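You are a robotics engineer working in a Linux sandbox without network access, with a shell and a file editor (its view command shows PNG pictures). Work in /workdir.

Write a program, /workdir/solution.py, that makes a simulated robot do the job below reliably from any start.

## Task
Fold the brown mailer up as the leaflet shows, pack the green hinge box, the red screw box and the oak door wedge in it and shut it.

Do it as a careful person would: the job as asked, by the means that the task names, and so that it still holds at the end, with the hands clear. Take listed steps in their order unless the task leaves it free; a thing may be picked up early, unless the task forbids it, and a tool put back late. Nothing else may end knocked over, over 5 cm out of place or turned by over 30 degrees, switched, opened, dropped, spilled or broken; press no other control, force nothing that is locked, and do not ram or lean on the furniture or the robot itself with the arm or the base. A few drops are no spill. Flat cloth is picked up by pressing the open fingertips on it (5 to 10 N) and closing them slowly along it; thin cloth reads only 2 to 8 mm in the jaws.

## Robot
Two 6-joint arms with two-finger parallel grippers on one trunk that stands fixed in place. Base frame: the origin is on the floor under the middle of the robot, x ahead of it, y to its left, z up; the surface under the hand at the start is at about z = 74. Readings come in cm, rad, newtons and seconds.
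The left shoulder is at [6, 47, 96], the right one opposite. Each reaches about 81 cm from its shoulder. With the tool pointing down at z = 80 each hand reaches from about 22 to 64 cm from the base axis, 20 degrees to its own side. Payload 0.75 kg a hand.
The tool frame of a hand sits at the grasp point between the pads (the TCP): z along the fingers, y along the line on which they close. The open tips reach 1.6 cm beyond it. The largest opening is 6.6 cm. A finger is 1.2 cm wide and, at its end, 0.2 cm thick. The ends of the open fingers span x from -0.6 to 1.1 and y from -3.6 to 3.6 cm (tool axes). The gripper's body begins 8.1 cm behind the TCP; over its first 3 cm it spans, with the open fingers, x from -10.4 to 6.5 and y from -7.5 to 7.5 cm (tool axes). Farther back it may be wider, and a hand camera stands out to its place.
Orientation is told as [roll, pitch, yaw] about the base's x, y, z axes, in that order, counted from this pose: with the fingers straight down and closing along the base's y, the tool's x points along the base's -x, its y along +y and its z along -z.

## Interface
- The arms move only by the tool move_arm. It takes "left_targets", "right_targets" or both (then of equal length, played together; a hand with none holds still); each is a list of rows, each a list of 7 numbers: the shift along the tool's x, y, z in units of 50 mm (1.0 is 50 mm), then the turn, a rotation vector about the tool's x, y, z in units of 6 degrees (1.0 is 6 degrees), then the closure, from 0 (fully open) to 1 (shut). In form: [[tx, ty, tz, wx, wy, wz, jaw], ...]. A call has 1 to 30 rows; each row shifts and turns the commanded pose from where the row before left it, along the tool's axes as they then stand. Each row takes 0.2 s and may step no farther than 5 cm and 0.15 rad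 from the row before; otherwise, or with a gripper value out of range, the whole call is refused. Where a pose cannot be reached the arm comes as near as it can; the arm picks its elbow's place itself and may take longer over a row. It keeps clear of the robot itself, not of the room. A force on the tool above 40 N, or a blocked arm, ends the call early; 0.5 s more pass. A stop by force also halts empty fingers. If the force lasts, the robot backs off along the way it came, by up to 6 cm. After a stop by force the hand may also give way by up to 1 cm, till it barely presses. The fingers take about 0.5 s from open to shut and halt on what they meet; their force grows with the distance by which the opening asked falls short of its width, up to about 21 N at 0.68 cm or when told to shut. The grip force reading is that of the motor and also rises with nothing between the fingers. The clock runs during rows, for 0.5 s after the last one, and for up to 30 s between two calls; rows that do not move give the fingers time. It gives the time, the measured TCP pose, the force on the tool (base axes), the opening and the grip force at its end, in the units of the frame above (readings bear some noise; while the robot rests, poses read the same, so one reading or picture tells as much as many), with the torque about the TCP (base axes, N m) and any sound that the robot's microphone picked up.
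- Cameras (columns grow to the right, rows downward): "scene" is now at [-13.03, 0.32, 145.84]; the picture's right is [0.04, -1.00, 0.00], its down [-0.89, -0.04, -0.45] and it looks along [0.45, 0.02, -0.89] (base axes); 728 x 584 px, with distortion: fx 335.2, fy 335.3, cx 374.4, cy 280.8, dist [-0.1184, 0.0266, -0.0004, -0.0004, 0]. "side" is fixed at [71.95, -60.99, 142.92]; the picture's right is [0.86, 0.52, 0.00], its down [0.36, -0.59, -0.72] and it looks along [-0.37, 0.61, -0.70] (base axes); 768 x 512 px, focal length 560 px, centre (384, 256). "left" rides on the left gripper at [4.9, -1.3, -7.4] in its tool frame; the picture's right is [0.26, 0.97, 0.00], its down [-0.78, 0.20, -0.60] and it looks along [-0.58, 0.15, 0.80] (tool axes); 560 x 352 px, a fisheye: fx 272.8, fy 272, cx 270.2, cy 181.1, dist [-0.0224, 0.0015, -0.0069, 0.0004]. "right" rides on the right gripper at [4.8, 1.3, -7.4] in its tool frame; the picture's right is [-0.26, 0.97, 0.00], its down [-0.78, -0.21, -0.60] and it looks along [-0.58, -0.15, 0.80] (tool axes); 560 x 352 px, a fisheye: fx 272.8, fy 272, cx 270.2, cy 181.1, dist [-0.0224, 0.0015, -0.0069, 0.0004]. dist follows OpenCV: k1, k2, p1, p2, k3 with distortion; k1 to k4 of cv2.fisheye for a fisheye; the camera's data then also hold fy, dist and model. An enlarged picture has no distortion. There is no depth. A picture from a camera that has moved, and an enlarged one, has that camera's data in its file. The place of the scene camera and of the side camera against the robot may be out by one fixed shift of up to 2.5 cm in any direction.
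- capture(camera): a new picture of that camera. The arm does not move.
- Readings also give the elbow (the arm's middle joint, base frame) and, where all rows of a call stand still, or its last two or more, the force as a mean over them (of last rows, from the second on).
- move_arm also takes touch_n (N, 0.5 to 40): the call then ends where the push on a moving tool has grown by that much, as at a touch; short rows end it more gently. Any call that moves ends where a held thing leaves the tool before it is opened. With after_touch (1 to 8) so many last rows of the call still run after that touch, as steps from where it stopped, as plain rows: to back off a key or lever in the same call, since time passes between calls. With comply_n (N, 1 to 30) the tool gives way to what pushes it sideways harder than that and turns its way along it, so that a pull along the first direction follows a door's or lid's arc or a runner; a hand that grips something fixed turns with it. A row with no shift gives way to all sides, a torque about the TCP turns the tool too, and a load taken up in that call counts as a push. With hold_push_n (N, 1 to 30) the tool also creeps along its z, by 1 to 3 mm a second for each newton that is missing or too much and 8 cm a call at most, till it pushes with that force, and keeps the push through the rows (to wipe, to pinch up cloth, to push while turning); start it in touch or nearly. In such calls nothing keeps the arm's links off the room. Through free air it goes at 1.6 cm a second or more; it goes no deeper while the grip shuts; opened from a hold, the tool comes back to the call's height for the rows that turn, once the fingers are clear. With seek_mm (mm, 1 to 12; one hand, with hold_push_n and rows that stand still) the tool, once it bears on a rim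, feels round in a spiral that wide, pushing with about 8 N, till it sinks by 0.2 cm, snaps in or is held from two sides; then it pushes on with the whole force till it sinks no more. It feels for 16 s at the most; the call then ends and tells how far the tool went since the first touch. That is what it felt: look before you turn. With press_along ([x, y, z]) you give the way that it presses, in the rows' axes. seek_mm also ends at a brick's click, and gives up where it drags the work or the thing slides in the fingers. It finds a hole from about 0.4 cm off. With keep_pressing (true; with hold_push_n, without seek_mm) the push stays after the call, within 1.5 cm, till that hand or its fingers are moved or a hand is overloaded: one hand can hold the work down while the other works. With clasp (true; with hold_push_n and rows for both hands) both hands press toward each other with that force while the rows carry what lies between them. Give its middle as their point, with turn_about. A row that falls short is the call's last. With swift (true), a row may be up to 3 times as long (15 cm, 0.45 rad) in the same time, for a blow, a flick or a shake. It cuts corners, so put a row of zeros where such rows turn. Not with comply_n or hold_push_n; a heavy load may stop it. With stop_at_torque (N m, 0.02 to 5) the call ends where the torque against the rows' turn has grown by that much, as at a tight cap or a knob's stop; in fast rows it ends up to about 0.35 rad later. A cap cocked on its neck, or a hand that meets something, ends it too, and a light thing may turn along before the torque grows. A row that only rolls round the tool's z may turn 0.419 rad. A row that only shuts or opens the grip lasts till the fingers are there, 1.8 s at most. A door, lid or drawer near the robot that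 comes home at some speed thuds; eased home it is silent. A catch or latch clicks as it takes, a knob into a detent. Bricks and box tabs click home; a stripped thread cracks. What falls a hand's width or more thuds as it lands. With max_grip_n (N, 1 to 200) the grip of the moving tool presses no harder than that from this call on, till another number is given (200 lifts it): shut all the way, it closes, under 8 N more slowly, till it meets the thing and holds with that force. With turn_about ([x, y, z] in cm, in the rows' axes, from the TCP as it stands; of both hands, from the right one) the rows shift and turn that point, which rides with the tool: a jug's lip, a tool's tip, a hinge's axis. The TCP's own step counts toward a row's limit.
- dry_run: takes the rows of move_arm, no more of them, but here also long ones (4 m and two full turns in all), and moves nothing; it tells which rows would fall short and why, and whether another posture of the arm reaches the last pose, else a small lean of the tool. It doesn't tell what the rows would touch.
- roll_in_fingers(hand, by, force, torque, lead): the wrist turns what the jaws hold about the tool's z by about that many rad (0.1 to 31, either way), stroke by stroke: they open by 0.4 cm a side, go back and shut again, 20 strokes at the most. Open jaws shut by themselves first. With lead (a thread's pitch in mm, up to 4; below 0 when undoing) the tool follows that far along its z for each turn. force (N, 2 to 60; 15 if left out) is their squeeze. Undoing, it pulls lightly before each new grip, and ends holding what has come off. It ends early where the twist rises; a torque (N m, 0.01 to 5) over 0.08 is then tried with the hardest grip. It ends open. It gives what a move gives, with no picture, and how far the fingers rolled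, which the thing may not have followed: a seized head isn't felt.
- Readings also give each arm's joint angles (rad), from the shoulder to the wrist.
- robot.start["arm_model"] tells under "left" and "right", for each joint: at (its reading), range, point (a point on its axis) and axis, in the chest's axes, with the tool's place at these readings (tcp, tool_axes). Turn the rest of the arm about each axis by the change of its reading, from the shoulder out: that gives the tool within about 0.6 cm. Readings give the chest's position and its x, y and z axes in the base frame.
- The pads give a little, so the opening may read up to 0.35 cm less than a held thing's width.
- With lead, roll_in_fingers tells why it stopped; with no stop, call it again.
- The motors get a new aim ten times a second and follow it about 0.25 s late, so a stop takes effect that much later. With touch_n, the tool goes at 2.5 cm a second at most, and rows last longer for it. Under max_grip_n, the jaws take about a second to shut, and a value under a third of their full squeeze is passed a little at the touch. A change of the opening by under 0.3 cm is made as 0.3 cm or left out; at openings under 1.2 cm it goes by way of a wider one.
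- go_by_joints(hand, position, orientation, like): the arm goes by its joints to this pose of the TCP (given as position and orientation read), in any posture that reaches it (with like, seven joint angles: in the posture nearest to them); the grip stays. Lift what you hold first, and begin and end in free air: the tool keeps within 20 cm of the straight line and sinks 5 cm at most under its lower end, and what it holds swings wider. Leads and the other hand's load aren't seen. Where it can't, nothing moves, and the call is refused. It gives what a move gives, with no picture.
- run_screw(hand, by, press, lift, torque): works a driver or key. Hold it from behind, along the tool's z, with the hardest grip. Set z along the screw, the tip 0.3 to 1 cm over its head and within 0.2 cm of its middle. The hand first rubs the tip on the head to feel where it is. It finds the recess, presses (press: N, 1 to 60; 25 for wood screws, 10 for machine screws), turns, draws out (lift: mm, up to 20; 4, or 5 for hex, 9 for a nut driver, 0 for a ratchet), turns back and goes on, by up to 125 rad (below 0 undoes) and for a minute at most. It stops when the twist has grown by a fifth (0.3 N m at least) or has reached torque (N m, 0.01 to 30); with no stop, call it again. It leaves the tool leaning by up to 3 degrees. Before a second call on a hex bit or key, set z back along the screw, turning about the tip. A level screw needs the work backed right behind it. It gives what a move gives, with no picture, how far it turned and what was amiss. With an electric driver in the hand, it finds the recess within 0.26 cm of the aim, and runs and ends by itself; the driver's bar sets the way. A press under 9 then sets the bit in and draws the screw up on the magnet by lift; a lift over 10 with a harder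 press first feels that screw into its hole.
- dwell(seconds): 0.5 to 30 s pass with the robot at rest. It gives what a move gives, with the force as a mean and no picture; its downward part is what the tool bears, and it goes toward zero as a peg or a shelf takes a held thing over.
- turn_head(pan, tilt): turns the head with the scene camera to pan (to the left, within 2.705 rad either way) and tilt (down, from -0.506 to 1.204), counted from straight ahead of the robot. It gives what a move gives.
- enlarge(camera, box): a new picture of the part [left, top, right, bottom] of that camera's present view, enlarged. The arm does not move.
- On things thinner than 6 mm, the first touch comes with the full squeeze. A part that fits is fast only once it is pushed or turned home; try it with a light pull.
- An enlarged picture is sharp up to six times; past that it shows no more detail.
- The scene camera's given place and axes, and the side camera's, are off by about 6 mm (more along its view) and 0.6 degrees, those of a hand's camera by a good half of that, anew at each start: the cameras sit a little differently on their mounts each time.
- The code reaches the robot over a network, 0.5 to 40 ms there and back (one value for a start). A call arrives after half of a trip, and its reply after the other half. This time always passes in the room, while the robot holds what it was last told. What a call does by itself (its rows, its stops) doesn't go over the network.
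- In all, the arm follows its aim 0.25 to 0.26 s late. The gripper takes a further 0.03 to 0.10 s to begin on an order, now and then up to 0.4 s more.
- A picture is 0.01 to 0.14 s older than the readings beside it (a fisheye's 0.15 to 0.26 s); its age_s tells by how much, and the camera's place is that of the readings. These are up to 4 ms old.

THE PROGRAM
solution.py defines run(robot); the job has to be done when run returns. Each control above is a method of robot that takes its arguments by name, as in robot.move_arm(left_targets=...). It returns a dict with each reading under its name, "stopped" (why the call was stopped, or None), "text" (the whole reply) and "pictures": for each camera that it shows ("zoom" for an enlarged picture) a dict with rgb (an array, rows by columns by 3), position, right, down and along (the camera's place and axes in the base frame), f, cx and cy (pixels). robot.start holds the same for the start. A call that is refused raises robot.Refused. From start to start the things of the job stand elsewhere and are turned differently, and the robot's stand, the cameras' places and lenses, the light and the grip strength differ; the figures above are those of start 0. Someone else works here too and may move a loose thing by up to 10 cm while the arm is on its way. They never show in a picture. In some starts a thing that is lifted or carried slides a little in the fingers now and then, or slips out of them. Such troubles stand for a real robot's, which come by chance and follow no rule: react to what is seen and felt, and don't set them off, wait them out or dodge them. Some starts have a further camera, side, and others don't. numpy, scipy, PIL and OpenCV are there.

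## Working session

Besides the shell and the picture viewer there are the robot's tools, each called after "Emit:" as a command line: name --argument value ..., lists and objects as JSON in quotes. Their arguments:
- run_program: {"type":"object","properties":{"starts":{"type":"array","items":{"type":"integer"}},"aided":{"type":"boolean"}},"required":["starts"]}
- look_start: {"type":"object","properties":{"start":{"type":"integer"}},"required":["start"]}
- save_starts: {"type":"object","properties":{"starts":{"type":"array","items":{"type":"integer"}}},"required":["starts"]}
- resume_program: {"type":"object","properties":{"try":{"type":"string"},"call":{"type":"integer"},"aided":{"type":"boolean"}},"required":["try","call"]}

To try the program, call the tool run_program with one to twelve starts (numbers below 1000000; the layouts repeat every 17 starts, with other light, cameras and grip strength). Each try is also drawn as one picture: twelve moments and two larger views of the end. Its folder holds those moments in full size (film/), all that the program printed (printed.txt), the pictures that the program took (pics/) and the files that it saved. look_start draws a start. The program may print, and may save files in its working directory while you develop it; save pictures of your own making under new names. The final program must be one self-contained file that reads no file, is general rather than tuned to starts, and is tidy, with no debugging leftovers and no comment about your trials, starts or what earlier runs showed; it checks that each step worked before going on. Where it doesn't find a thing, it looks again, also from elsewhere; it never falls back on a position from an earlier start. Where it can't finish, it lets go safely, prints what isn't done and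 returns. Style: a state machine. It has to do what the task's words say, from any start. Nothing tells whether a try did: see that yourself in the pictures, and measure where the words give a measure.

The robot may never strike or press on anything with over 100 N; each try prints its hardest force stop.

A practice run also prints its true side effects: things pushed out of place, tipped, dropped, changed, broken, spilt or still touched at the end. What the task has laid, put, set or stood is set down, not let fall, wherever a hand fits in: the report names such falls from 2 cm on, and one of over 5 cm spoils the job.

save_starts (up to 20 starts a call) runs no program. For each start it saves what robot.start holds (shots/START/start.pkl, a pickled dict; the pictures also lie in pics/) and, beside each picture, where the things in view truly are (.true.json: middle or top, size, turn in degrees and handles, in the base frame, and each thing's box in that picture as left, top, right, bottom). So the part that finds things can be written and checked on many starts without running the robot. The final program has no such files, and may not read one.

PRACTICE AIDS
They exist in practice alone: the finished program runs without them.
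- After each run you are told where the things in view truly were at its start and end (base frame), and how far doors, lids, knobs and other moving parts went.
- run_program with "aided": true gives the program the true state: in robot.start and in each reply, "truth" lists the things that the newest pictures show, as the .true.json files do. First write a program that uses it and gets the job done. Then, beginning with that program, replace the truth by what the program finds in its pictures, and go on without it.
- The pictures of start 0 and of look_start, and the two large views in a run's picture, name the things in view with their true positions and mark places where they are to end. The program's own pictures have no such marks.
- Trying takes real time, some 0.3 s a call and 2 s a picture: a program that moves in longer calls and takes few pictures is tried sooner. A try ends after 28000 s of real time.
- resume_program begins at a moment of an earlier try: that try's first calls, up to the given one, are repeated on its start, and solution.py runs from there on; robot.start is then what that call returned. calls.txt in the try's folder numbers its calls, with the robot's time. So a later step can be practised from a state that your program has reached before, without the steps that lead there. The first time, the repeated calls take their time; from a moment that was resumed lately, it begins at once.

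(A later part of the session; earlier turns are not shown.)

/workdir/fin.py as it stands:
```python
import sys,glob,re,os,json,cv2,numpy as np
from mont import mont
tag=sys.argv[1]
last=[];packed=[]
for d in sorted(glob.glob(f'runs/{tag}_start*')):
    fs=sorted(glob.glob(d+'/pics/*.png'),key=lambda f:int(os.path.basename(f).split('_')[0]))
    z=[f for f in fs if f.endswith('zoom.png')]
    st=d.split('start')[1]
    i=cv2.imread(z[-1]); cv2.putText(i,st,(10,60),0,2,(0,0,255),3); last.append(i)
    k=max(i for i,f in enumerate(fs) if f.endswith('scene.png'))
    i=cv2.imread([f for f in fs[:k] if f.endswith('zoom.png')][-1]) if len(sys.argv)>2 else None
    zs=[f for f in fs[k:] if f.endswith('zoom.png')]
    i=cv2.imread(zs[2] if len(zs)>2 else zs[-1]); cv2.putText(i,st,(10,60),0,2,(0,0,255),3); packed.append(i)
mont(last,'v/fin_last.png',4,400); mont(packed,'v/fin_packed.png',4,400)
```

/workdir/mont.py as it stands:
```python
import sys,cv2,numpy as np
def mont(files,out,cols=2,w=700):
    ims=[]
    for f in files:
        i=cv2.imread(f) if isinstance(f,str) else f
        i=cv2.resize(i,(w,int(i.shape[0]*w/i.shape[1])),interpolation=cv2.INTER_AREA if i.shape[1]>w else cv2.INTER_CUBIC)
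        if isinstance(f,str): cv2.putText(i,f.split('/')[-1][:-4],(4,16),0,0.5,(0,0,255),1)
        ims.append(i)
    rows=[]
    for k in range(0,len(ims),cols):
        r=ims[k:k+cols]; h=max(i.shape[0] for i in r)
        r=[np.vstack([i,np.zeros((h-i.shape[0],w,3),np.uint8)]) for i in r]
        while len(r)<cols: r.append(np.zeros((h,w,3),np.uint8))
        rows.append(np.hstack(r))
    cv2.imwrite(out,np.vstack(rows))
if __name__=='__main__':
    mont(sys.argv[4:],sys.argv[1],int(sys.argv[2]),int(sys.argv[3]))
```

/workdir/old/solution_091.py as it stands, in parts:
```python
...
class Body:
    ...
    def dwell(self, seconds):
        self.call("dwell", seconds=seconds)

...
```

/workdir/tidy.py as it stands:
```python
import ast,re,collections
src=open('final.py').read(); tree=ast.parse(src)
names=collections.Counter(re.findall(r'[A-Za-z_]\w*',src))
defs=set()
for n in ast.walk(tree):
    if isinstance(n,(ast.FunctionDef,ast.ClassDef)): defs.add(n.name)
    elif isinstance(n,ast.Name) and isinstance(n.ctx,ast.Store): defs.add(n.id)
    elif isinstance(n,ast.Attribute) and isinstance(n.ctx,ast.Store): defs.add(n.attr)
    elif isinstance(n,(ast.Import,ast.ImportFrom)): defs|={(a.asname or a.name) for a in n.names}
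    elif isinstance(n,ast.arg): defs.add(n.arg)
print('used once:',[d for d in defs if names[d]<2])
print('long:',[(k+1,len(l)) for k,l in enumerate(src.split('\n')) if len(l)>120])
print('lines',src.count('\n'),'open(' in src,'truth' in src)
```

```bash
cd /workdir && export OMP_NUM_THREADS=1 && python3 fin.py 092 && python3 - <<'E'
import cv2,numpy as np
a=cv2.imread('v/fin_packed.png');b=cv2.imread('v/fin_last.png')
cv2.imwrite('v/a.png',cv2.resize(np.hstack([a,b]),None,fx=.55,fy=.55,interpolation=cv2.INTER_AREA))
E
grep -n "def drag" -B2 -A48 src/p8_bench.py; ls runs/092_start2017/pics | grep png | sort -n | sed -n 30,90p | tr '\n' ' '
```

```text
117-        self.move({hand: [pressed[hand][0].pushing(0, 0, 0), spot.moved(0, 0, 4)] for hand in hands}, 2.0, frame=goal)
118-
119:    def drag(self, spot, start, goal, hands=HANDS):
120-        """Slide the mailer."""
121-        self.approach(dict.fromkeys(hands, spot.moved(0, 0, 4)), start)
122-        self.slide(spot, start, goal, hands)
123-        turn = wrap(goal.yaw - start.yaw)
124-        x, y, _ = goal.origin + about_z(turn) @ (self.mailer.origin - start.origin)
125-        self.room.mailer = self.mailer.moved_to(Place(x, y, self.mailer.yaw + turn))
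126-
127-    def lift_edge(self, hand, holder, above, hinge, outward, length, axes, top):
128-        """Crease a panel that lies flat: the outer finger leans on its edge and takes it up by friction.
129-
130-        The other hand holds the blank against that, and still does so at the end.
131-        """
132-        def at(angle, inward=0, upward=0, beyond=-0.3):
133-            tip = hinge + (length + beyond) * (outward * cos(angle) + UP * sin(angle))
134-            return Spot(tip, axes, WIDE, outward, UP * upward - outward * inward)
135-
136-        other, outside = OTHER[hand], at(0, beyond=0.8)
137-        landed = self.hold(other, holder, 16, above, outside.moved(0, 0, 3), outside)
138-        hinge, held = hinge + UP * landed[hand].tip[2], self.spot(other)
139-
140-        def against(force):
141-            return held._replace(push=0.4 * force * outward * [-1, 1, 1] - 16 * UP)
142-
143-        seating = [(5, -2), (6, 0), (6, 0), (6, 0), (4, -4), (4, -5), (7, -3)]
144-        self.move({hand: [at(0, *push) for push in seating], other: [against(push[0]) for push in seating]}, 0.4)
145-        angles = np.r_[1.5, 4, np.arange(7, top + 1, 6)]
146-        forces = 7 / np.maximum(cos(angles), 0.72)
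147-        self.move({hand: [at(angle, force * cos(angle), min(angle / 15, 1.5) - 0.8 * force * sin(angle))
148-                          for angle, force in zip(angles, forces)]}, 0.7)
149-        self.body.dwell(4)
150-        self.move({hand: [at(top - 10, 4), at(top - 20, 2), at(top - 30), at(0, beyond=2).moved(0, 0, 2.5)],
151-                   other: [against(0)]})
152-        return landed[hand].tip[2]
094_right.png 097_scene.png 098_zoom.png 099_zoom.png 101_scene.png 103_scene.png 106_left.png 107_right.png 108_zoom.png 111_scene.png 114_left.png 129_scene.png 132_left.png 133_right.png 134_zoom.png 137_scene.png 140_right.png 155_scene.png 158_left.png 159_right.png 160_zoom.png 164_zoom.png 172_left.png 173_right.png 174_zoom.png 177_zoom.png 181_zoom.png 190_left.png 191_right.png 192_zoom.png 196_zoom.png 201_zoom.png 217_left.png 218_right.png 219_zoom.png 221_zoom.png 233_left.png 234_right.png 235_zoom.png 237_zoom.png 246_left.png 247_right.png 248_zoom.png 250_zoom.png 255_zoom.png 268_left.png 269_right.png 270_zoom.png 272_zoom.png 277_zoom.png 286_left.png 287_right.png 288_zoom.png 291_zoom.png 296_zoom.png 305_left.png 306_right.png 307_zoom.png 309_zoom.png 318_left.png 319_right.png 
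```

View /workdir/v/a.png

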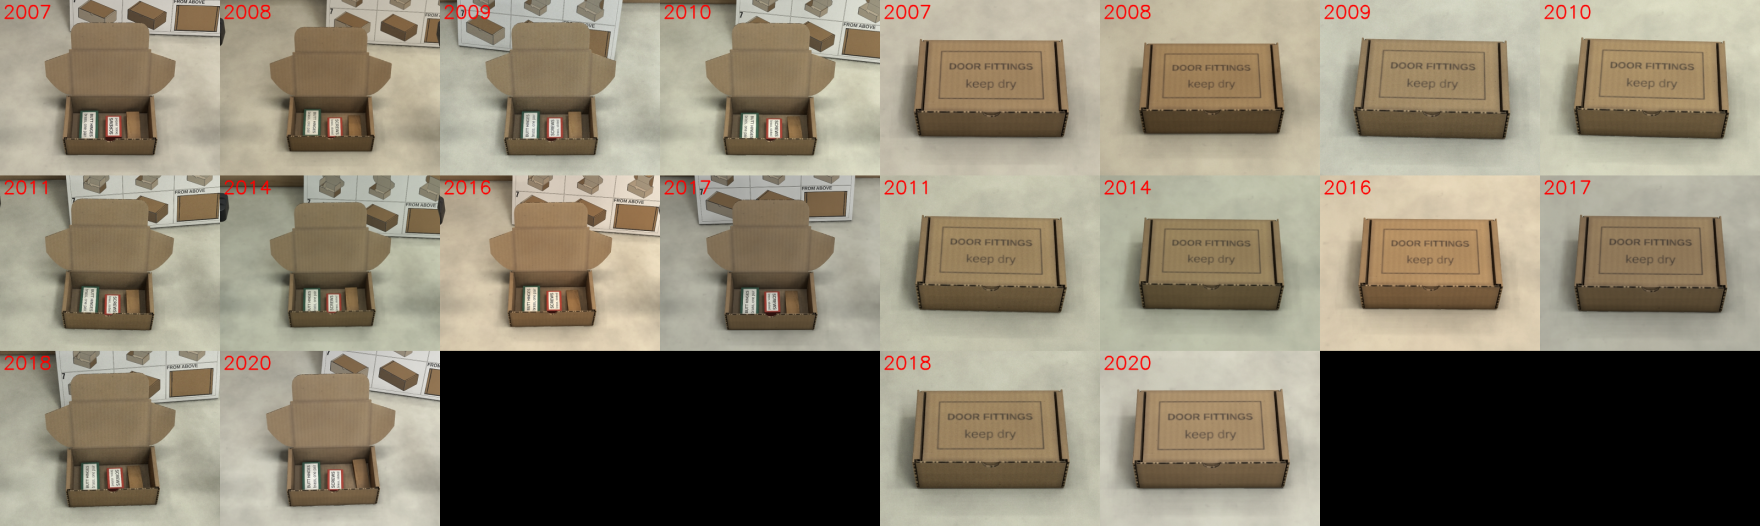

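```bash
cd /workdir && sed -n 60,118p src/p8_bench.py; for s in 2007 2018 2020; do echo $s; ls runs/092_start$s/pics | grep png | sort -n | sed -n 34,62p | tr '\n' ' '; echo; done;  ls runs/092_start2020/pics | grep png | sort -n | tail -62 | head -42 | tr '\n' ' '; echo; ls runs/092_start2017/pics | grep png | sort -n | sed -n 90,120p | tr '\n' ' '; ls runs/092_start2017; grep -n -i "stop" runs/092_start2017/calls.txt | head
```

```text
        frame = frame or self.mailer
        self.body.move({hand: [frame.way(spot, hand) for spot in path] for hand, path in spots.items()},
                       step, turn_step)

    def travel(self, spots, frame=None):
        self.room.travel({hand: (frame or self.mailer).way(spot, hand) for hand, spot in spots.items()})

    def approach(self, spots, frame=None):
        """Travel to the mailer and make sure that it is still there."""
        before = self.mailer
        self.travel(spots, frame)
        self.glance()
        if not self.mailer.near(before, 1.5, 6):
            raise Trouble("the mailer has been moved")

    def land(self, spots, frame=None):
        """Lower fingertips till they bear on something; gives the spots at the heights reached."""
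        frame, landed = frame or self.mailer, {}
        spots = {hand: spot.moved(0, 0, max(-1.05 * spot.axes[2, 0], 0.5 * spot.axes[2, 0]))
                 for hand, spot in spots.items()}
        self.move({hand: [spot.moved(0, 0, 1)] for hand, spot in spots.items()}, 1.5, frame=frame)
        for depth in (0.45, 0.9, 1.35):
            lower = {hand: [spot.moved(0, 0, -depth)] for hand, spot in spots.items() if hand not in landed}
            self.move(lower, 0.5, frame=frame)
            for hand, spot in spots.items():
                height = frame.spot(self.arms[hand], spot.finger, measured=True).tip[2]
                if hand not in landed and height > spot.tip[2] - depth + 0.35:
                    landed[hand] = spot.at_height(height)
            if len(landed) == len(spots):
                break
        if any(hand not in landed or abs(landed[hand].tip[2] - spot.tip[2]) > 0.9 for hand, spot in spots.items()):
            raise Trouble("the fingertips did not meet what they should")
        return landed

    def hold(self, hand, spot, force, above, ready, to_land=None):
        """Press the mailer down with one hand, the other standing ready or landing as well."""
        self.approach({hand: spot.moved(0, 0, above), OTHER[hand]: ready})
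        landed = self.land({hand: spot} | ({OTHER[hand]: to_land} if to_land else {}))
        self.move({hand: [landed[hand].pushing(0, 0, -force)]})
        self.glance()
        return landed

    def let_go(self, hand, *shift):
        spot = self.spot(hand)
        self.move({hand: [spot, spot.moved(0, 0, 0.8), spot.moved(*shift)]}, 2.0)

    def slide(self, spot, start, goal, hands):
        """Press on what lies under the hands and take it along from one frame to another."""
        landed = self.land(dict.fromkeys(hands, spot), start)
        pressed = {hand: [landed[hand].pushing(0, 0, -7)] for hand in hands}
        self.move(pressed, frame=start)
        turn = wrap(goal.yaw - start.yaw)
        frames = [Place(*(start.origin + (goal.origin - start.origin) * part)[:2], start.yaw + turn * part)
                  for part in np.linspace(0, 1, 2 + int(abs(turn) / 8))]
        paths = {hand: [frame.way(pressed[hand][0], hand) for frame in frames] for hand in hands}
        self.body.move({hand: [way._replace(push=way.push + 4 * unit(way.p - last.p))
                               for last, way in zip(path, path[1:])] for hand, path in paths.items()}, 1.0, 0.05)
        self.move({hand: [pressed[hand][0].pushing(0, 0, 0), spot.moved(0, 0, 4)] for hand in hands}, 2.0, frame=goal)

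2007
101_scene.png 103_scene.png 106_left.png 107_right.png 108_zoom.png 111_scene.png 114_left.png 129_scene.png 132_left.png 133_right.png 134_zoom.png 137_scene.png 140_right.png 154_scene.png 157_left.png 158_right.png 159_zoom.png 162_scene.png 165_right.png 181_left.png 182_right.png 183_zoom.png 185_scene.png 188_right.png 202_scene.png 205_left.png 206_right.png 207_zoom.png 210_zoom.png 
2018
101_scene.png 103_scene.png 106_left.png 107_right.png 108_zoom.png 111_scene.png 114_left.png 129_scene.png 132_left.png 133_right.png 134_zoom.png 137_scene.png 140_right.png 156_left.png 157_right.png 158_zoom.png 161_scene.png 164_right.png 178_scene.png 181_left.png 182_right.png 183_zoom.png 186_zoom.png 195_left.png 196_right.png 197_zoom.png 200_zoom.png 204_zoom.png 213_left.png 
2020
102_scene.png 104_scene.png 107_left.png 108_right.png 109_zoom.png 112_scene.png 115_left.png 131_left.png 132_right.png 133_zoom.png 136_scene.png 139_left.png 153_scene.png 156_left.png 157_right.png 158_zoom.png 161_scene.png 164_right.png 178_scene.png 181_left.png 182_right.png 183_zoom.png 187_zoom.png 196_left.png 197_right.png 198_zoom.png 201_left.png 202_right.png 203_zoom.png 
505_zoom.png 507_zoom.png 523_left.png 524_right.png 525_zoom.png 527_zoom.png 533_left.png 534_right.png 535_zoom.png 537_zoom.png 543_left.png 544_right.png 545_zoom.png 547_scene.png 550_left.png 558_zoom.png 566_scene.png 567_zoom.png 568_zoom.png 571_left.png 572_right.png 573_zoom.png 575_scene.png 578_right.png 586_zoom.png 598_left.png 599_right.png 600_zoom.png 603_scene.png 604_zoom.png 605_zoom.png 608_left.png 609_right.png 610_zoom.png 612_scene.png 615_right.png 623_zoom.png 631_scene.png 632_zoom.png 633_zoom.png 636_left.png 637_right.png 
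319_right.png 320_zoom.png 322_zoom.png 326_zoom.png 335_left.png 336_right.png 337_zoom.png 339_zoom.png 343_zoom.png 352_left.png 353_right.png 354_zoom.png 356_zoom.png 360_zoom.png 369_left.png 370_right.png 371_zoom.png 373_zoom.png 378_zoom.png 387_left.png 388_right.png 389_zoom.png 391_zoom.png 395_zoom.png 408_left.png 409_right.png 410_zoom.png 413_zoom.png 418_zoom.png 426_left.png 427_right.png calls.txt
film
film.png
pics
printed.txt
solution.py
```

```bash
cd /workdir && export OMP_NUM_THREADS=1; A=runs/092_start2007/pics; B=runs/092_start2018/pics; C=runs/092_start2020/pics; D=runs/092_start2017/pics
python3 - <<E
import cv2
from mont import mont
def sc(f):
    i=cv2.imread(f)[130:380,90:680].copy(); cv2.putText(i,f.split('/')[1][-4:]+' '+f.split('/')[-1][:-4],(4,20),0,0.7,(0,0,255),2); return i
fs=[sc(f) for f in "$A/162_scene.png $A/185_scene.png $B/137_scene.png $B/161_scene.png $C/112_scene.png $C/136_scene.png $C/575_scene.png $C/603_scene.png".split()]
fs+="$C/586_zoom.png $C/600_zoom.png $D/219_zoom.png $D/221_zoom.png $D/235_zoom.png $D/237_zoom.png $D/291_zoom.png $D/309_zoom.png".split()
mont(fs,'v/a.png',4,400)
E
awk '{print $1,$2,$4}' runs/092_start2017/calls.txt | sed -n 196,240p | tr '\n' ';'
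```

```text
196 301.1 move_arm;197 302.4 move_arm;198 304.1 move_arm;199 305.1 dwell;200 305.1 capture;201 305.2 capture;202 305.2 enlarge;203 310.2 move_arm;204 310.2 enlarge;205 311.5 move_arm;206 312.6 move_arm;207 313.4 move_arm;208 315.1 move_arm;209 316.3 move_arm;210 318.1 move_arm;211 319.2 dwell;212 319.2 capture;213 319.2 capture;214 319.3 enlarge;215 326.5 move_arm;216 326.5 enlarge;217 327.7 move_arm;218 328.8 move_arm;219 329.6 move_arm;220 330.3 move_arm;221 330.3 enlarge;222 332.4 move_arm;223 337.9 move_arm;224 339.5 move_arm;225 341.0 move_arm;226 342.5 move_arm;227 352.1 dwell;228 357.4 move_arm;229 359.0 move_arm;230 363.9 move_arm;231 364.9 dwell;232 365.0 capture;233 365.0 capture;234 365.0 enlarge;235 369.7 move_arm;236 369.7 enlarge;237 370.9 move_arm;238 372.0 move_arm;239 372.8 move_arm;240 373.5 move_arm;
```

View /workdir/v/a.png

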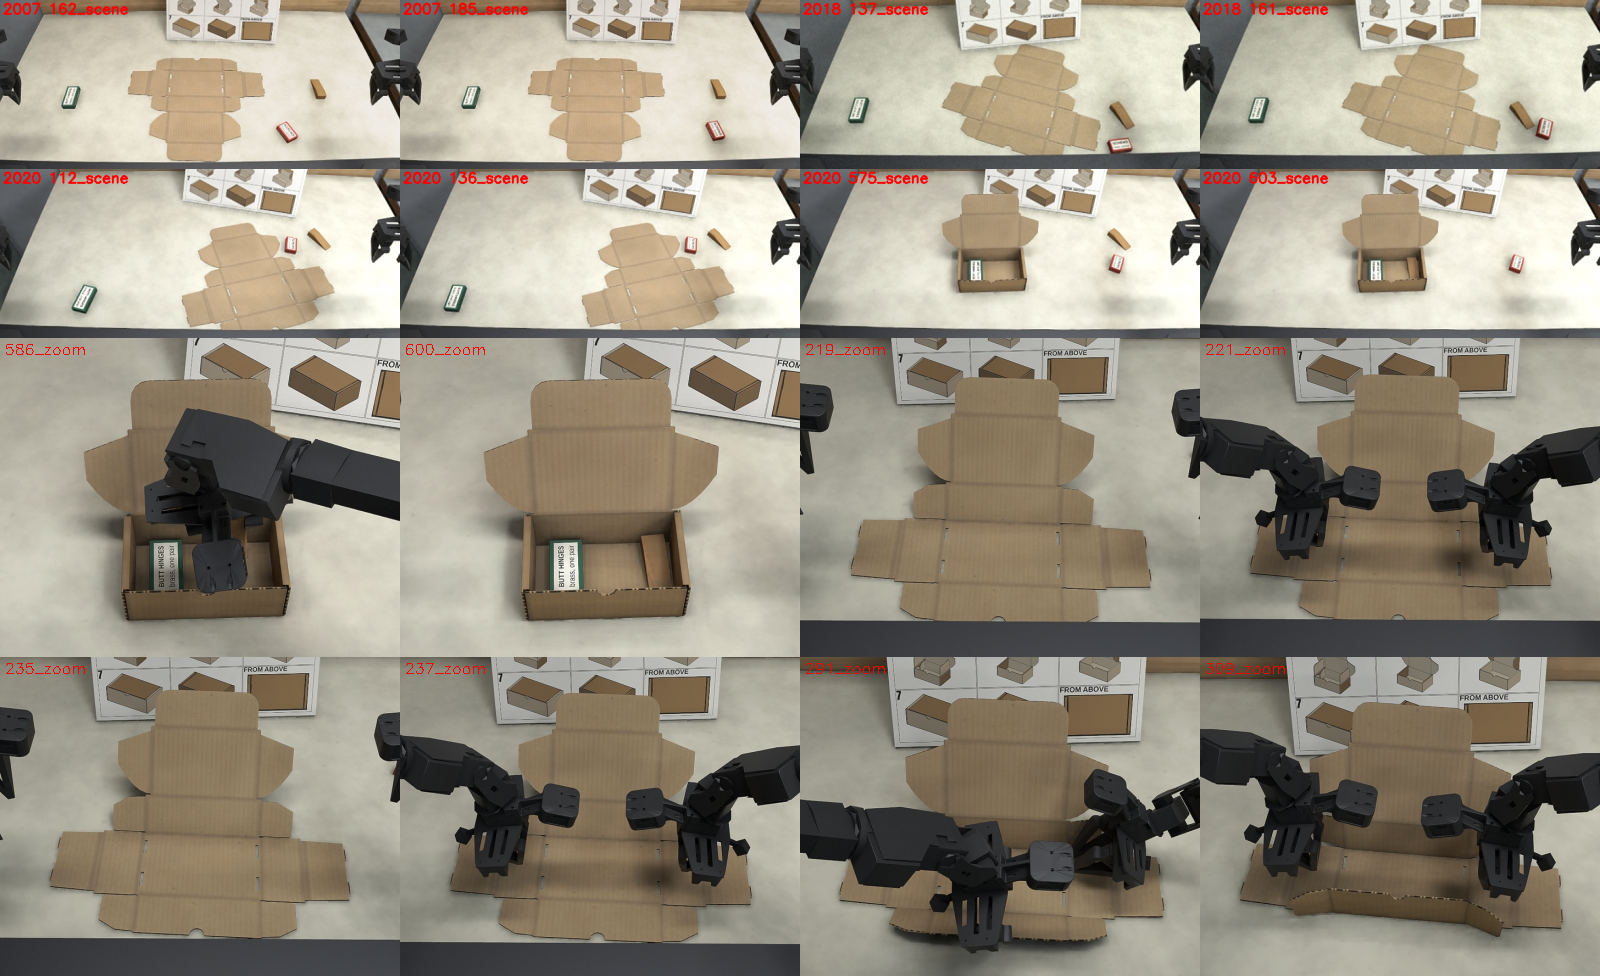

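```bash
cd /workdir && awk '{print $1,$2,$4}' runs/092_start2017/calls.txt | sed -n 165,204p | tr '\n' ';'; echo; sed -n 1,200p src/p1_arm.py | grep -n "class Body" ; grep -n "def move" -A42 src/p1_arm.py | sed -n 1,75p
```

```text
165 244.0 move_arm;166 247.7 move_arm;167 247.7 enlarge;168 249.1 move_arm;169 250.3 move_arm;170 251.0 move_arm;171 251.7 move_arm;172 251.8 enlarge;173 254.6 move_arm;174 258.0 move_arm;175 259.1 move_arm;176 264.1 move_arm;177 271.6 dwell;178 274.6 move_arm;179 276.8 move_arm;180 278.1 move_arm;181 279.6 move_arm;182 286.4 move_arm;183 288.4 move_arm;184 289.4 dwell;185 289.4 capture;186 289.5 capture;187 289.5 enlarge;188 293.2 move_arm;189 293.2 enlarge;190 294.4 move_arm;191 295.5 move_arm;192 296.3 move_arm;193 297.4 move_arm;194 298.6 move_arm;195 299.9 move_arm;196 301.1 move_arm;197 302.4 move_arm;198 304.1 move_arm;199 305.1 dwell;200 305.1 capture;201 305.2 capture;202 305.2 enlarge;203 310.2 move_arm;204 310.2 enlarge;
148:class Body:
199:    def move(self, ways, step=2.0, turn_step=0.1):
200-        """Move hands along straight lines; ways holds a list of way points for each hand."""
201-        self.play({hand: self.arms[hand].line(points, step, turn_step) for hand, points in ways.items()})
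202-
203-    def grip(self, hand, gap):
204-        arm = self.arms[hand]
205-        self.play({hand: [(arm.q, gap, arm.push)] * 2})
206-
207-    def dwell(self, seconds):
208-        self.call("dwell", seconds=seconds)
209-
210-    def picture(self, camera, box=None):
211-        if box is None:
212-            return self.call("capture", camera=camera)["pictures"][camera]
213-        return self.call("enlarge", camera=camera, box=[int(v) for v in box])["pictures"]["zoom"]
```

```bash
cd /workdir && cmp solution.py old/solution_091.py && cat > solution.py <<'E'
def run(robot):
    s = robot.start
    for k in s:
        if k not in ("pictures", "text", "arm_model") and "chest" not in k:
            print(k, s[k])
    r = robot.dwell(seconds=0.5)
    print({k: r[k] for k in r if "force" in k or "position" in k})
    robot.enlarge(camera="scene", box=[230, 150, 530, 390])
E
```

```text
(no output)
```

Emit:
resume_program --try "092_start2017" --call 192

```text
start 2017: the program ran to its end; ended at 297 s after 2 calls; force stops 0; side effects: hp mailer right side is still touched; hp mailer left side is still touched; picture: runs/093_start2017/film.png
truly, at the start (base frame, cm): brown mailer middle [33.0, -2.6, 74.1], turned -102.0 degrees; green hinge box middle [23.7, 29.1, 74.9], turned 166.0 degrees; brown mailer inside top [33.4, -2.7, 74.3], turned -102.0 degrees; red screw box middle [52.8, -38.0, 74.9], turned -134.0 degrees; oak door wedge middle [38.0, -35.9, 74.9], turned -71.0 degrees; brown mailer left outer wall middle [35.8, 9.9, 74.1], turned to -0.0 degrees (shut 90.0, open 0.0); brown mailer left back ear middle [44.0, 7.0, 74.1], turned to 0.0 degrees (shut 90.0, open 0.0); brown mailer left wall top middle [36.5, 13.3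, 74.1], turned to 0.0 degrees (shut 90.0, open 0.0); brown mailer left front ear middle [27.1, 10.7, 74.1], turned to -0.0 degrees (shut 90.0, open 0.0); brown mailer back wall middle [41.6, -4.5, 74.1], turned to -0.0 degrees (shut 90.0, open 0.0); brown mailer front wall middle [24.4, -0.7, 74.1], turned to 0.0 degrees (shut 90.0, open 0.0); brown mailer left inner wall middle [37.3, 16.6, 74.1], turned to 0.0 degrees (shut 90.0, open 0.0); brown mailer left lid wing middle [52.4, 4.2, 74.1], turned to 0.0 degrees (shut 90.0, open 0.0); brown mailer lid middle [50.1, -6.3, 74.1], turned to -0.0 degrees (shut 90.0, open 0.0); brown mailer right outer wall middle [30.3, -15.0, 74.1], turned to -0.0 degrees (shut 90.0, open 0.0); brown mailer right back ear middle [38.9, -15.9, 74.1], turned to 0.0 degrees (shut 90.0, open 0.0)
truly, at the end (base frame, cm): brown mailer middle [33.4, -0.7, 74.1], turned -92.0 degrees; green hinge box middle [31.3, 41.4, 74.9], turned 180.0 degrees; brown mailer inside top [33.8, -0.7, 74.3], turned -92.0 degrees; red screw box middle [52.8, -38.0, 74.9], turned -134.0 degrees; oak door wedge middle [38.8, -41.7, 74.9], turned 1.0 degrees; brown mailer right outer wall middle [32.9, -13.4, 74.1], turned to -0.1 degrees (shut 90.0, open 0.0); brown mailer left outer wall middle [33.9, 12.1, 74.1], turned to -0.0 degrees (shut 90.0, open 0.0); brown mailer right wall top middle [32.8, -16.9, 74.1], turned to 0.5 degrees (shut 90.0, open 0.0); brown mailer left wall top middle [34.0, 15.6, 74.1], turned to 0.6 degrees (shut 90.0, open 0.0); brown mailer left front ear middle [25.2, 11.4, 74.2], turned to 0.6 degrees (shut 90.0, open 0.0); brown mailer right front ear middle [24.3, -12.1, 74.2], turned to 0.0 degrees (shut 90.0, open 0.0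); brown mailer right inner wall middle [32.7, -20.3, 74.2], turned to 0.0 degrees (shut 90.0, open 0.0); brown mailer left inner wall middle [34.1, 19.0, 74.2], turned to 0.4 degrees (shut 90.0, open 0.0); brown mailer right back ear middle [40.6, -12.7, 76.4], turned to 0.1 degrees (shut 90.0, open 0.0); brown mailer left back ear middle [41.5, 10.8, 76.4], turned to 0.4 degrees (shut 90.0, open 0.0); brown mailer front wall middle [24.6, -0.3, 74.2], turned to 1.2 degrees (shut 90.0, open 0.0)
truly, parts that move: brown mailer left outer wall turns from 90 (shut) to 0 (open) degrees: -0 at the start, -0 to 1.7 on the way, -0 at the end; brown mailer left back ear turns from 90 (shut) to 0 (open) degrees: 0 at the start, 0 to 0.4 on the way, 0.4 at the end; brown mailer left wall top turns from 90 (shut) to 0 (open) degrees: 0 at the start, 0 to 0.7 on the way, 0.6 at the end; brown mailer left front ear turns from 90 (shut) to 0 (open) degrees: -0 at the start, -0 to 0.7 on the way, 0.6 at the end; brown mailer back wall turns from 90 (shut) to 0 (open) degrees: -0 at the start, -0.6 to 96.9 on the way, 49.4 at the end; brown mailer front wall turns from 90 (shut) to 0 (open) degrees: 0 at the start, 0 to 1.3 on the way, 1.2 at the end; brown mailer left inner wall turns from 90 (shut) to 0 (open) degrees: 0 at the start, 0 to 0.5 on the way, 0.4 at the end; brown mailer left lid wing turns from 90 (shut) to 0 (open) degrees: 0 at the start, -16 to 59.7 on the way, -3.9 at the end
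stopped None
t 296.3
left_position [31.84, 11.32, 75.89]
left_orientation [0.016, -0.155, -1.609]
left_contact_force [0.1, -2.1, 16.3]
left_torque [0.06, -0.01, 0.03]
left_grip_width 0.0
left_grasp_force 25.1
left_joint angles [0.904, 0.578, 0.0, 1.831, 0.152, 0.611, -0.824]
left_elbow [19.19, 30.21, 117.91]
right_position [31.2, -13.33, 75.96]
right_orientation [0.021, -0.147, 1.551]
right_contact_force [-0.6, -0.8, 20.3]
right_torque [-0.23, 0.08, -0.04]
right_grip_width 0.0
right_grasp_force 25.3
right_joint angles [0.876, 0.543, 0.0, 1.895, 0.188, 0.611, -0.826]
right_elbow [19.2, -31.19, 118.59]
left joints allow a turn about the tool's z of [2.269, -3.84]
right joints allow a turn about the tool's z of [3.84, -2.094]
head pan, tilt [0.002, 0.949]
{'left_position': [31.84, 11.32, 75.89], 'left_contact_force': [2.4, -1.5, 16.0], 'left_mean force': [1.9, -0.81, 16.01], 'left_grasp_force': 25.4, 'right_position': [31.2, -13.33, 75.96], 'right_contact_force': [-0.1, -1.3, 20.7], 'right_mean force': [-0.11, -0.81, 20.37], 'right_grasp_force': 25.2, 'chest position': [-0.05, -0.0, 96.01]}
```

Emit:
resume_program --try "092_start2017" --call 193

```text
start 2017: the program ran to its end; ended at 298 s after 2 calls; force stops 1, the hardest at 40 N; side effects: hp mailer right side is still touched; hp mailer left side is still touched; picture: runs/094_start2017/film.png
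truly, at the start (base frame, cm): brown mailer middle [33.0, -2.6, 74.1], turned -102.0 degrees; green hinge box middle [23.7, 29.1, 74.9], turned 166.0 degrees; brown mailer inside top [33.4, -2.7, 74.3], turned -102.0 degrees; red screw box middle [52.8, -38.0, 74.9], turned -134.0 degrees; oak door wedge middle [38.0, -35.9, 74.9], turned -71.0 degrees; brown mailer left outer wall middle [35.8, 9.9, 74.1], turned to -0.0 degrees (shut 90.0, open 0.0); brown mailer left back ear middle [44.0, 7.0, 74.1], turned to 0.0 degrees (shut 90.0, open 0.0); brown mailer left wall top middle [36.5, 13.3, 74.1], turned to 0.0 degrees (shut 90.0, open 0.0); brown mailer left front ear middle [27.1, 10.7, 74.1], turned to -0.0 degrees (shut 90.0, open 0.0); brown mailer back wall middle [41.6, -4.5, 74.1], turned to -0.0 degrees (shut 90.0, open 0.0); brown mailer front wall middle [24.4, -0.7, 74.1], turned to 0.0 degrees (shut 90.0, open 0.0); brown mailer left inner wall middle [37.3, 16.6, 74.1], turned to 0.0 degrees (shut 90.0, open 0.0); brown mailer left lid wing middle [52.4, 4.2, 74.1], turned to 0.0 degrees (shut 90.0, open 0.0); brown mailer lid middle [50.1, -6.3, 74.1], turned to -0.0 degrees (shut 90.0, open 0.0); brown mailer right outer wall middle [30.3, -15.0, 74.1], turned to -0.0 degrees (shut 90.0, open 0.0); brown mailer right back ear middle [38.9, -15.9, 74.1], turned to 0.0 degrees (shut 90.0, open 0.0)
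truly, at the end (base frame, cm): brown mailer middle [34.3, -0.5, 74.1], turned -93.0 degrees; green hinge box middle [31.3, 41.4, 74.9], turned 180.0 degrees; brown mailer inside top [34.7, -0.5, 74.3], turned -93.0 degrees; red screw box middle [52.8, -38.0, 74.9], turned -134.0 degrees; oak door wedge middle [38.8, -41.7, 74.9], turned 1.0 degrees; brown mailer left outer wall middle [34.9, 12.3, 74.1], turned to -0.0 degrees (shut 90.0, open 0.0); brown mailer right outer wall middle [33.7, -13.2, 74.1], turned to -0.0 degrees (shut 90.0, open 0.0); brown mailer right wall top middle [33.5, -16.7, 74.2], turned to 1.1 degrees (shut 90.0, open 0.0); brown mailer left wall top middle [35.0, 15.7, 74.2], turned to 0.9 degrees (shut 90.0, open 0.0); brown mailer right front ear middle [25.1, -11.8, 74.2], turned to 0.1 degrees (shut 90.0, open 0.0); brown mailer left front ear middle [26.2, 11.6, 74.2], turned to 0.6 degrees (shut 90.0, open 0.0); brown mailer right inner wall middle [33.4, -20.1, 74.2], turned to 0.0 degrees (shut 90.0, open 0.0); brown mailer left inner wall middle [35.2, 19.2, 74.2], turned to 0.4 degrees (shut 90.0, open 0.0); brown mailer left back ear middle [42.5, 10.9, 76.4], turned to 0.4 degrees (shut 90.0, open 0.0); brown mailer right back ear middle [41.4, -12.6, 76.4], turned to 0.1 degrees (shut 90.0, open 0.0); brown mailer front wall middle [25.5, -0.1, 74.2], turned to 1.1 degrees (shut 90.0, open 0.0)
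truly, parts that move: brown mailer left outer wall turns from 90 (shut) to 0 (open) degrees: -0 at the start, -0 to -0 on the way, -0 at the end; brown mailer left back ear turns from 90 (shut) to 0 (open) degrees: 0 at the start, 0 to 0.4 on the way, 0.4 at the end; brown mailer left wall top turns from 90 (shut) to 0 (open) degrees: 0 at the start, 0 to 0.9 on the way, 0.9 at the end; brown mailer left front ear turns from 90 (shut) to 0 (open) degrees: -0 at the start, -0 to 0.6 on the way, 0.6 at the end; brown mailer back wall turns from 90 (shut) to 0 (open) degrees: -0 at the start, -0 to -0 on the way, -0 at the end; brown mailer front wall turns from 90 (shut) to 0 (open) degrees: 0 at the start, 0 to 1.2 on the way, 1.1 at the end; brown mailer left inner wall turns from 90 (shut) to 0 (open) degrees: 0 at the start, 0 to 0.4 on the way, 0.4 at the end; brown mailer left lid wing turns from 90 (shut) to 0 (open) degrees: 0 at the start, 0 to 0 on the way, 0 at the end
stopped stopped in row 4 (right hand): the force on the tool passed its limit at 40 N (the readings are from after the stop); the commanded pose is now the measured one
t 297.4
left_position [32.83, 11.49, 75.91]
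left_orientation [0.016, -0.147, -1.601]
left_contact_force [3.2, -3.4, 2.0]
left_torque [0.04, -0.02, -0.04]
left_grip_width 0.0
left_grasp_force 25.1
left_joint angles [0.887, 0.59, 0.0, 1.803, 0.141, 0.634, -0.824]
left_elbow [19.69, 30.21, 117.61]
right_position [31.76, -13.04, 76.0]
right_orientation [0.037, -0.136, 1.569]
right_contact_force [2.3, 2.9, -0.3]
right_torque [-0.08, -0.02, 0.0]
right_grip_width 0.0
right_grasp_force 0.3
right_joint angles [0.867, 0.562, 0.0, 1.852, 0.188, 0.654, -0.85]
right_elbow [19.6, -30.89, 118.19]
left joints allow a turn about the tool's z of [2.094, -3.84]
right joints allow a turn about the tool's z of [3.84, -2.094]
head pan, tilt [0.002, 0.949]
stops so far 1, the hardest at 40 N
stopped in row 4 (right hand) the force on the tool passed its limit at 40 N (the readings are from after the stop); the commanded pose is now the measured one
{'left_position': [32.82, 11.48, 75.91], 'left_contact_force': [5.5, -3.2, 0.9], 'left_mean force': [5.17, -2.39, 1.17], 'left_grasp_force': 25.4, 'right_position': [31.76, -13.04, 75.98], 'right_contact_force': [3.4, 3.6, 1.0], 'right_mean force': [3.52, 3.32, 1.81], 'right_grasp_force': 0.4, 'chest position': [-0.01, 0.01, 96.01]}
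```

```bash
cd /workdir && cp old/solution_091.py solution.py && cmp solution.py final.py && echo restored; sed -n 75,198p src/p1_arm.py
```

```text
restored
        """Joint angles near q that reach a way point, or None."""
        weight = vec(1, 1, 1, 20, 20, 20)
        low, high = self.limits.T + self.offset + vec(0.02, -0.02)[:, None]
        for _ in range(rounds):
            p, R, jacobian, _ = self.chain(q)
            miss = np.r_[way.p - self.shift - p, unrot(way.R @ R.T)] * weight
            if np.abs(miss).max() < 3e-3:
                break
            jacobian = jacobian * weight[:, None]
            step = np.linalg.solve(jacobian.T @ jacobian + 0.05 * np.eye(6), jacobian.T @ miss)
            q = np.clip(q + step * min(1, 0.4 / np.abs(step).max()), low, high)
        return q if np.linalg.norm(miss) < 0.1 else None

    def posture(self, way):
        """Joint angles for a way point with the wrist bent the usual way, or None."""
        found = []
        for roll in (0, 1.4, -1.4):
            for spin in (0, 2, -2):
                q = self.solve(way, vec(0.8, 0.4, 1.7, roll, 0.9, spin), 50)
                if q is not None and q[4] > 0.1:
                    found.append(q)
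            if found:
                return min(found, key=lambda q: abs(q[3]))
        return None

    def line(self, ways, step, turn_step):
        """Joint angles, opening and push along straight lines through way points."""
        last, q, out = Way(*self.pose(self.q), self.gap, self.push), self.q, []
        for way in ways:
            turn = unrot(way.R @ last.R.T)
            count = max(1, int(np.ceil(max(np.linalg.norm(way.p - last.p) / step,
                                           np.linalg.norm(turn) / turn_step))))
            for part in np.arange(1, count + 1) / count:
                q = self.solve(Way(last.p + (way.p - last.p) * part, rot(turn * part) @ last.R, 0, 0), q)
                if q is None:
                    raise Trouble(f"the {self.name} hand cannot reach {np.round(way.p)}")
                out.append((q, last.gap + (way.gap - last.gap) * part, last.push + (way.push - last.push) * part))
            last = way
        return out

    def swing(self, postures, gap):
        """The same along straight lines in joint space."""
        out, last = [], self.q
        for goal in postures:
            count = max(1, int(np.abs(goal - last).max() / 0.14))
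            while True:
                qs = np.linspace(last, goal, count + 1)
                poses = [self.pose(q) for q in qs]
                if all(np.linalg.norm(a[0] - b[0]) < 3.8 and np.linalg.norm(unrot(a[1] @ b[1].T)) < 0.12
                       for a, b in zip(poses, poses[1:])):
                    break
                count += 1 + count // 6
            out += [(q, gap, NO_PUSH) for q in qs[1:]]
            last = goal
        return out

    def rows(self, q, gap, push, last):
        """Rows of move_arm that bring the true joints to q, allowing for friction and the push."""
        give = self.chain(q)[2][:3].T @ push / 100 / JOINT_STIFFNESS
        self.slack = np.clip(self.slack + 2 * (q + give - self.q - self.give), -JOINT_SLACK, JOINT_SLACK)
        self.q, self.push, self.give = q, push, give
        if last or abs(gap - self.gap) > 0.35:
            self.gap = gap
        p, R = self.chain(q - self.offset + self.slack + give)[:2]
        p0, R0 = self.command
        shift, turn = R0.T @ (p - p0), unrot(R0.T @ R)
        self.command = p, R
        count = int(max(np.linalg.norm(shift) / 4.9, np.linalg.norm(turn) / 0.148)) + 1
        closure = float(np.clip(1 - self.gap / FULL_GAP, 0, 1))
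        return [[*(rot(-turn * k / count) @ shift / count / 5).tolist(),
                 *(np.degrees(turn) / count / 6).tolist(), closure] for k in range(count)]


class Body:
    """Both arms and the cameras."""

    def __init__(self, robot):
        self.robot = robot
        self.arms = {hand: Arm(hand, robot.start) for hand in HANDS}
        self.clicks = 0

    def call(self, control, **arguments):
        """Use one of the robot's controls and take in its readings."""
        try:
            reply = getattr(self.robot, control)(**arguments)
        except self.robot.Refused as refusal:
            for arm in self.arms.values():
                arm.restart()
            raise Trouble(f"{control} was refused: {refusal}") from None
        self.clicks += str(reply.get("heard")).count("click")
        for arm in self.arms.values():
            if arm.name + "_joint angles" in reply:
                arm.read(reply)
        return reply

    def play(self, paths):
        """Play joint paths of one or both arms together; a stop is trouble.

        Card slides off a finger as it folds, which ends a call too; then the rest is played.
        """
        length = max(len(path) for path in paths.values())
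        rows, steps = {hand: [] for hand in paths}, []
        for k in range(length):
            new = {hand: self.arms[hand].rows(*path[min(k, len(path) - 1)], k >= len(path) - 1)
                   for hand, path in paths.items()}
            count = max(len(part) for part in new.values())
            steps += [k] * count
            for hand, part in new.items():
                rows[hand] += part + [[0.0] * 6 + part[-1][6:]] * (count - len(part))
        for k in range(0, len(steps), 30):
            reply = self.call("move_arm", **{hand + "_targets": rows[hand][k:k + 30] for hand in rows})
            stop = reply["stopped"]
            short = [hand for hand in paths if any(hand in key and "reach" in key for key in reply)]
            if not stop and not short:
                continue
            rest = {hand: [(arm.q, arm.gap, arm.push)] for hand, arm in self.arms.items()}
            for hand in HANDS if stop else paths:
                self.arms[hand].restart()
            if "left the tool" not in (stop or ""):
                raise Trouble(stop or f"the {short[0]} hand fell short")
            row = re.search(r"row (\d+)", stop)
            done = steps[min(k + (int(row[1]) if row else 30), len(steps) - 1)]
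            return self.play(rest | {hand: path[min(done, len(path) - 1):] for hand, path in paths.items()})
```

```bash
cd /workdir && cmp solution.py runs/092_start2017/solution.py && cmp solution.py runs/091_start1041/solution.py && echo "same file as in both batches"; python3 -m py_compile solution.py && python3 tidy.py; grep -n -E "^(import|from) " solution.py; echo ---; grep -n -i -E "truth|open\(|imwrite|pickle|np\.load|np\.save|debug|trial|TODO|earlier|sleep|\bstarts?\b [0-9]" solution.py; echo ---; grep -n "print(" solution.py; echo ---; sed -n 1,32p solution.py; echo ---; grep -n "#" solution.py | grep -v -- "-----" | cut -c1-150; awk '{print $1,$2,$4}' runs/092_start2020/calls.txt | sed -n 528,556p | tr '\n' ';'
```

```text
same file as in both batches
used once: []
long: []
lines 2112 False False
7:import heapq
8:import itertools
9:import re
10:from collections import Counter, namedtuple
11:from functools import cached_property, lru_cache
13:import cv2
14:import numpy as np
15:from scipy.ndimage import map_coordinates
16:from scipy.optimize import least_squares
17:from scipy.spatial import cKDTree
18:from scipy.spatial.transform import Rotation
---
837:        def at(trial):
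838:            camera, mailer = model(trial)
861:        result = least_squares(lambda trial: np.concatenate([(trial - guess) / spread, *(at(trial) for at in misses)]),
961:    models = {view: lambda trial, view=view: (view.camera, mailer_of(trial)) for view in views}
967:    x = climb(lambda trial: view.score(mailer_of(trial)), unknowns_of(mailer), STEPS[:3] * 8, 4)
973:    def score(trial):
974:        mailer = mailer_of(trial)
975:        return sum(view.score(mailer) for view in views) - 1.2 * np.minimum(np.abs(trial - guess)[3:], 40).sum()
984:            trials = np.tile(x, (len(angles), 1))
985:            trials[:, [3 + FOLDS.index(name) for name in names]] = angles
986:            x = max(x, *trials, key=score)
1053:        def misses(trial):
1054:            errors, mailer = unpack(trial)
1055:            back, out = seen.axes @ mailer.axes.T, [trial / spread]
---
2079:                print(f"While backing off: {trouble}")
2087:            print(f"{action.__name__}: {trouble}")
2106:                print(f"Gave up at {name[0]}. Not done: {', '.join(self.left_to_do())}.")
---
"""Fold a roll-end mailer, pack three things in it and shut it, with two arms.

Lengths are in cm, forces in N, angles in degrees unless they are joint angles.
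The mailer's own frame has its origin under the middle of its floor, X along
its long side, Y toward the lid and z up from the table.
"""
import heapq
import itertools
import re
from collections import Counter, namedtuple
from functools import cached_property, lru_cache

import cv2
import numpy as np
from scipy.ndimage import map_coordinates
from scipy.optimize import least_squares
from scipy.spatial import cKDTree
from scipy.spatial.transform import Rotation

LEFT, RIGHT = "left", "right"
HANDS = (LEFT, RIGHT)
OTHER = {LEFT: RIGHT, RIGHT: LEFT}
SIGN = {LEFT: -1, RIGHT: 1}
TABLE_Z = 74.0


class Trouble(Exception):
    """A step did not come out as it should."""


# --------------------------------------------------------------------------
# Geometry
---
32:# Geometry
106:# Arms
112:JOINT_SLACK = vec(3, 12, 9, 4, 4, 7) / 1000       # rad that friction leaves undone
113:JOINT_STIFFNESS = vec(75, 220, 150, 25, 100, 15)  # N m per rad
116:# Where the TCP is to be, the opening of the jaws and the force that the tool is to exert.
321:# The mailer
330:# A panel of the flat blank: the panel it hangs on, a point and the axis of its crease, and its outline.
479:# Keeping clear
482:DECK_X, DECK_Z = 17.5, 83.0   # front edge and top of the robot's own deck
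485:LEAST_WIDTH = 0.8             # jaws that shut further than this hold none of the things
637:# Pictures
717:# Matching the mailer's model to a picture
868:# Seeing how the mailer is folded
871:CELL = 0.4          # the size of the cells in which pictures are judged
872:BEARINGS = 6        # how many directions of an edge are told apart
939:# The folds that are searched together, and the angles tried for each; a side's two upper creases bend alike.
997:# Calibration against the flat blank
1000:# Fingertips and aim, much as the hands stand later at their work.
1006:# How far off an arm may be: joints (degrees), camera mount (cm, degrees) and base (cm).
1069:# What else is on the table
1072:# colour: the mask that shows it; size: length, width and the heights of its two ends; slot: its X in the box.
1244:# Hands at the mailer
1248:SQUARE = -90                                                   # the yaw at which the lid lies away from the robot
1398:# The job
1401:BLANK_MIDDLE = vec(0, 4.8, 0)   # the blank turns within 25 cm of this point
1402:WORK_WIDTH = 36                 # the hands need the table this far to either side
1542:    # Getting ready
1592:    # Back and front walls
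1677:    # Ears and sides
1810:    # Packing
1978:    # The lid
2068:    # Running
528 907.4 move_arm;529 908.6 move_arm;530 909.7 move_arm;531 910.6 move_arm;532 911.9 move_arm;533 918.8 move_arm;534 924.9 move_arm;535 924.9 enlarge;536 927.0 move_arm;537 927.7 move_arm;538 928.4 move_arm;539 929.3 move_arm;540 930.1 move_arm;541 931.2 move_arm;542 932.5 move_arm;543 933.6 move_arm;544 934.9 move_arm;545 939.4 move_arm;546 940.4 dwell;547 940.4 capture;548 940.4 capture;549 940.4 enlarge;550 946.4 move_arm;551 946.5 capture;552 946.8 enlarge;553 947.1 enlarge;554 951.4 move_arm;555 952.4 dwell;556 952.4 capture;
```

View /workdir/runs/092_start2020/film.png

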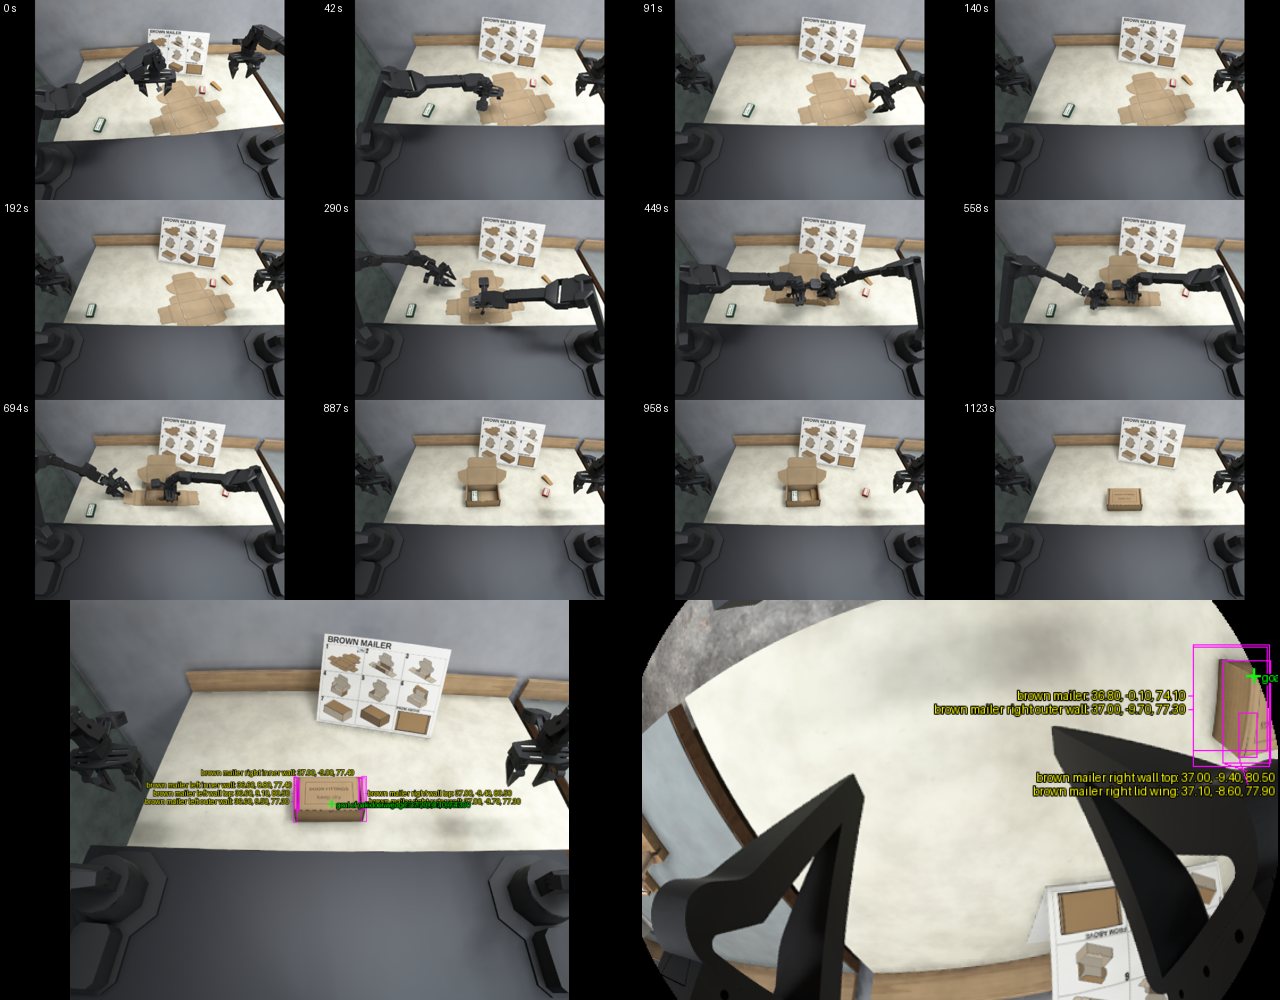

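```bash
cd /workdir && cmp solution.py runs/092_start2020/solution.py && echo "solution.py is the tested file" && cat runs/091_*/printed.txt runs/092_*/printed.txt | cut -c1-70 | sort | uniq -c
```

```text
solution.py is the tested file
      1 inspect: the mailer does not look as it should
      2 pack: the thing has slipped out
      1 set_aside: the jaws missed the red screw box
      3 set_aside: the thing has slipped out
      1 slide_blank: stopped in row 4 (right hand): the force on the tool pass
```

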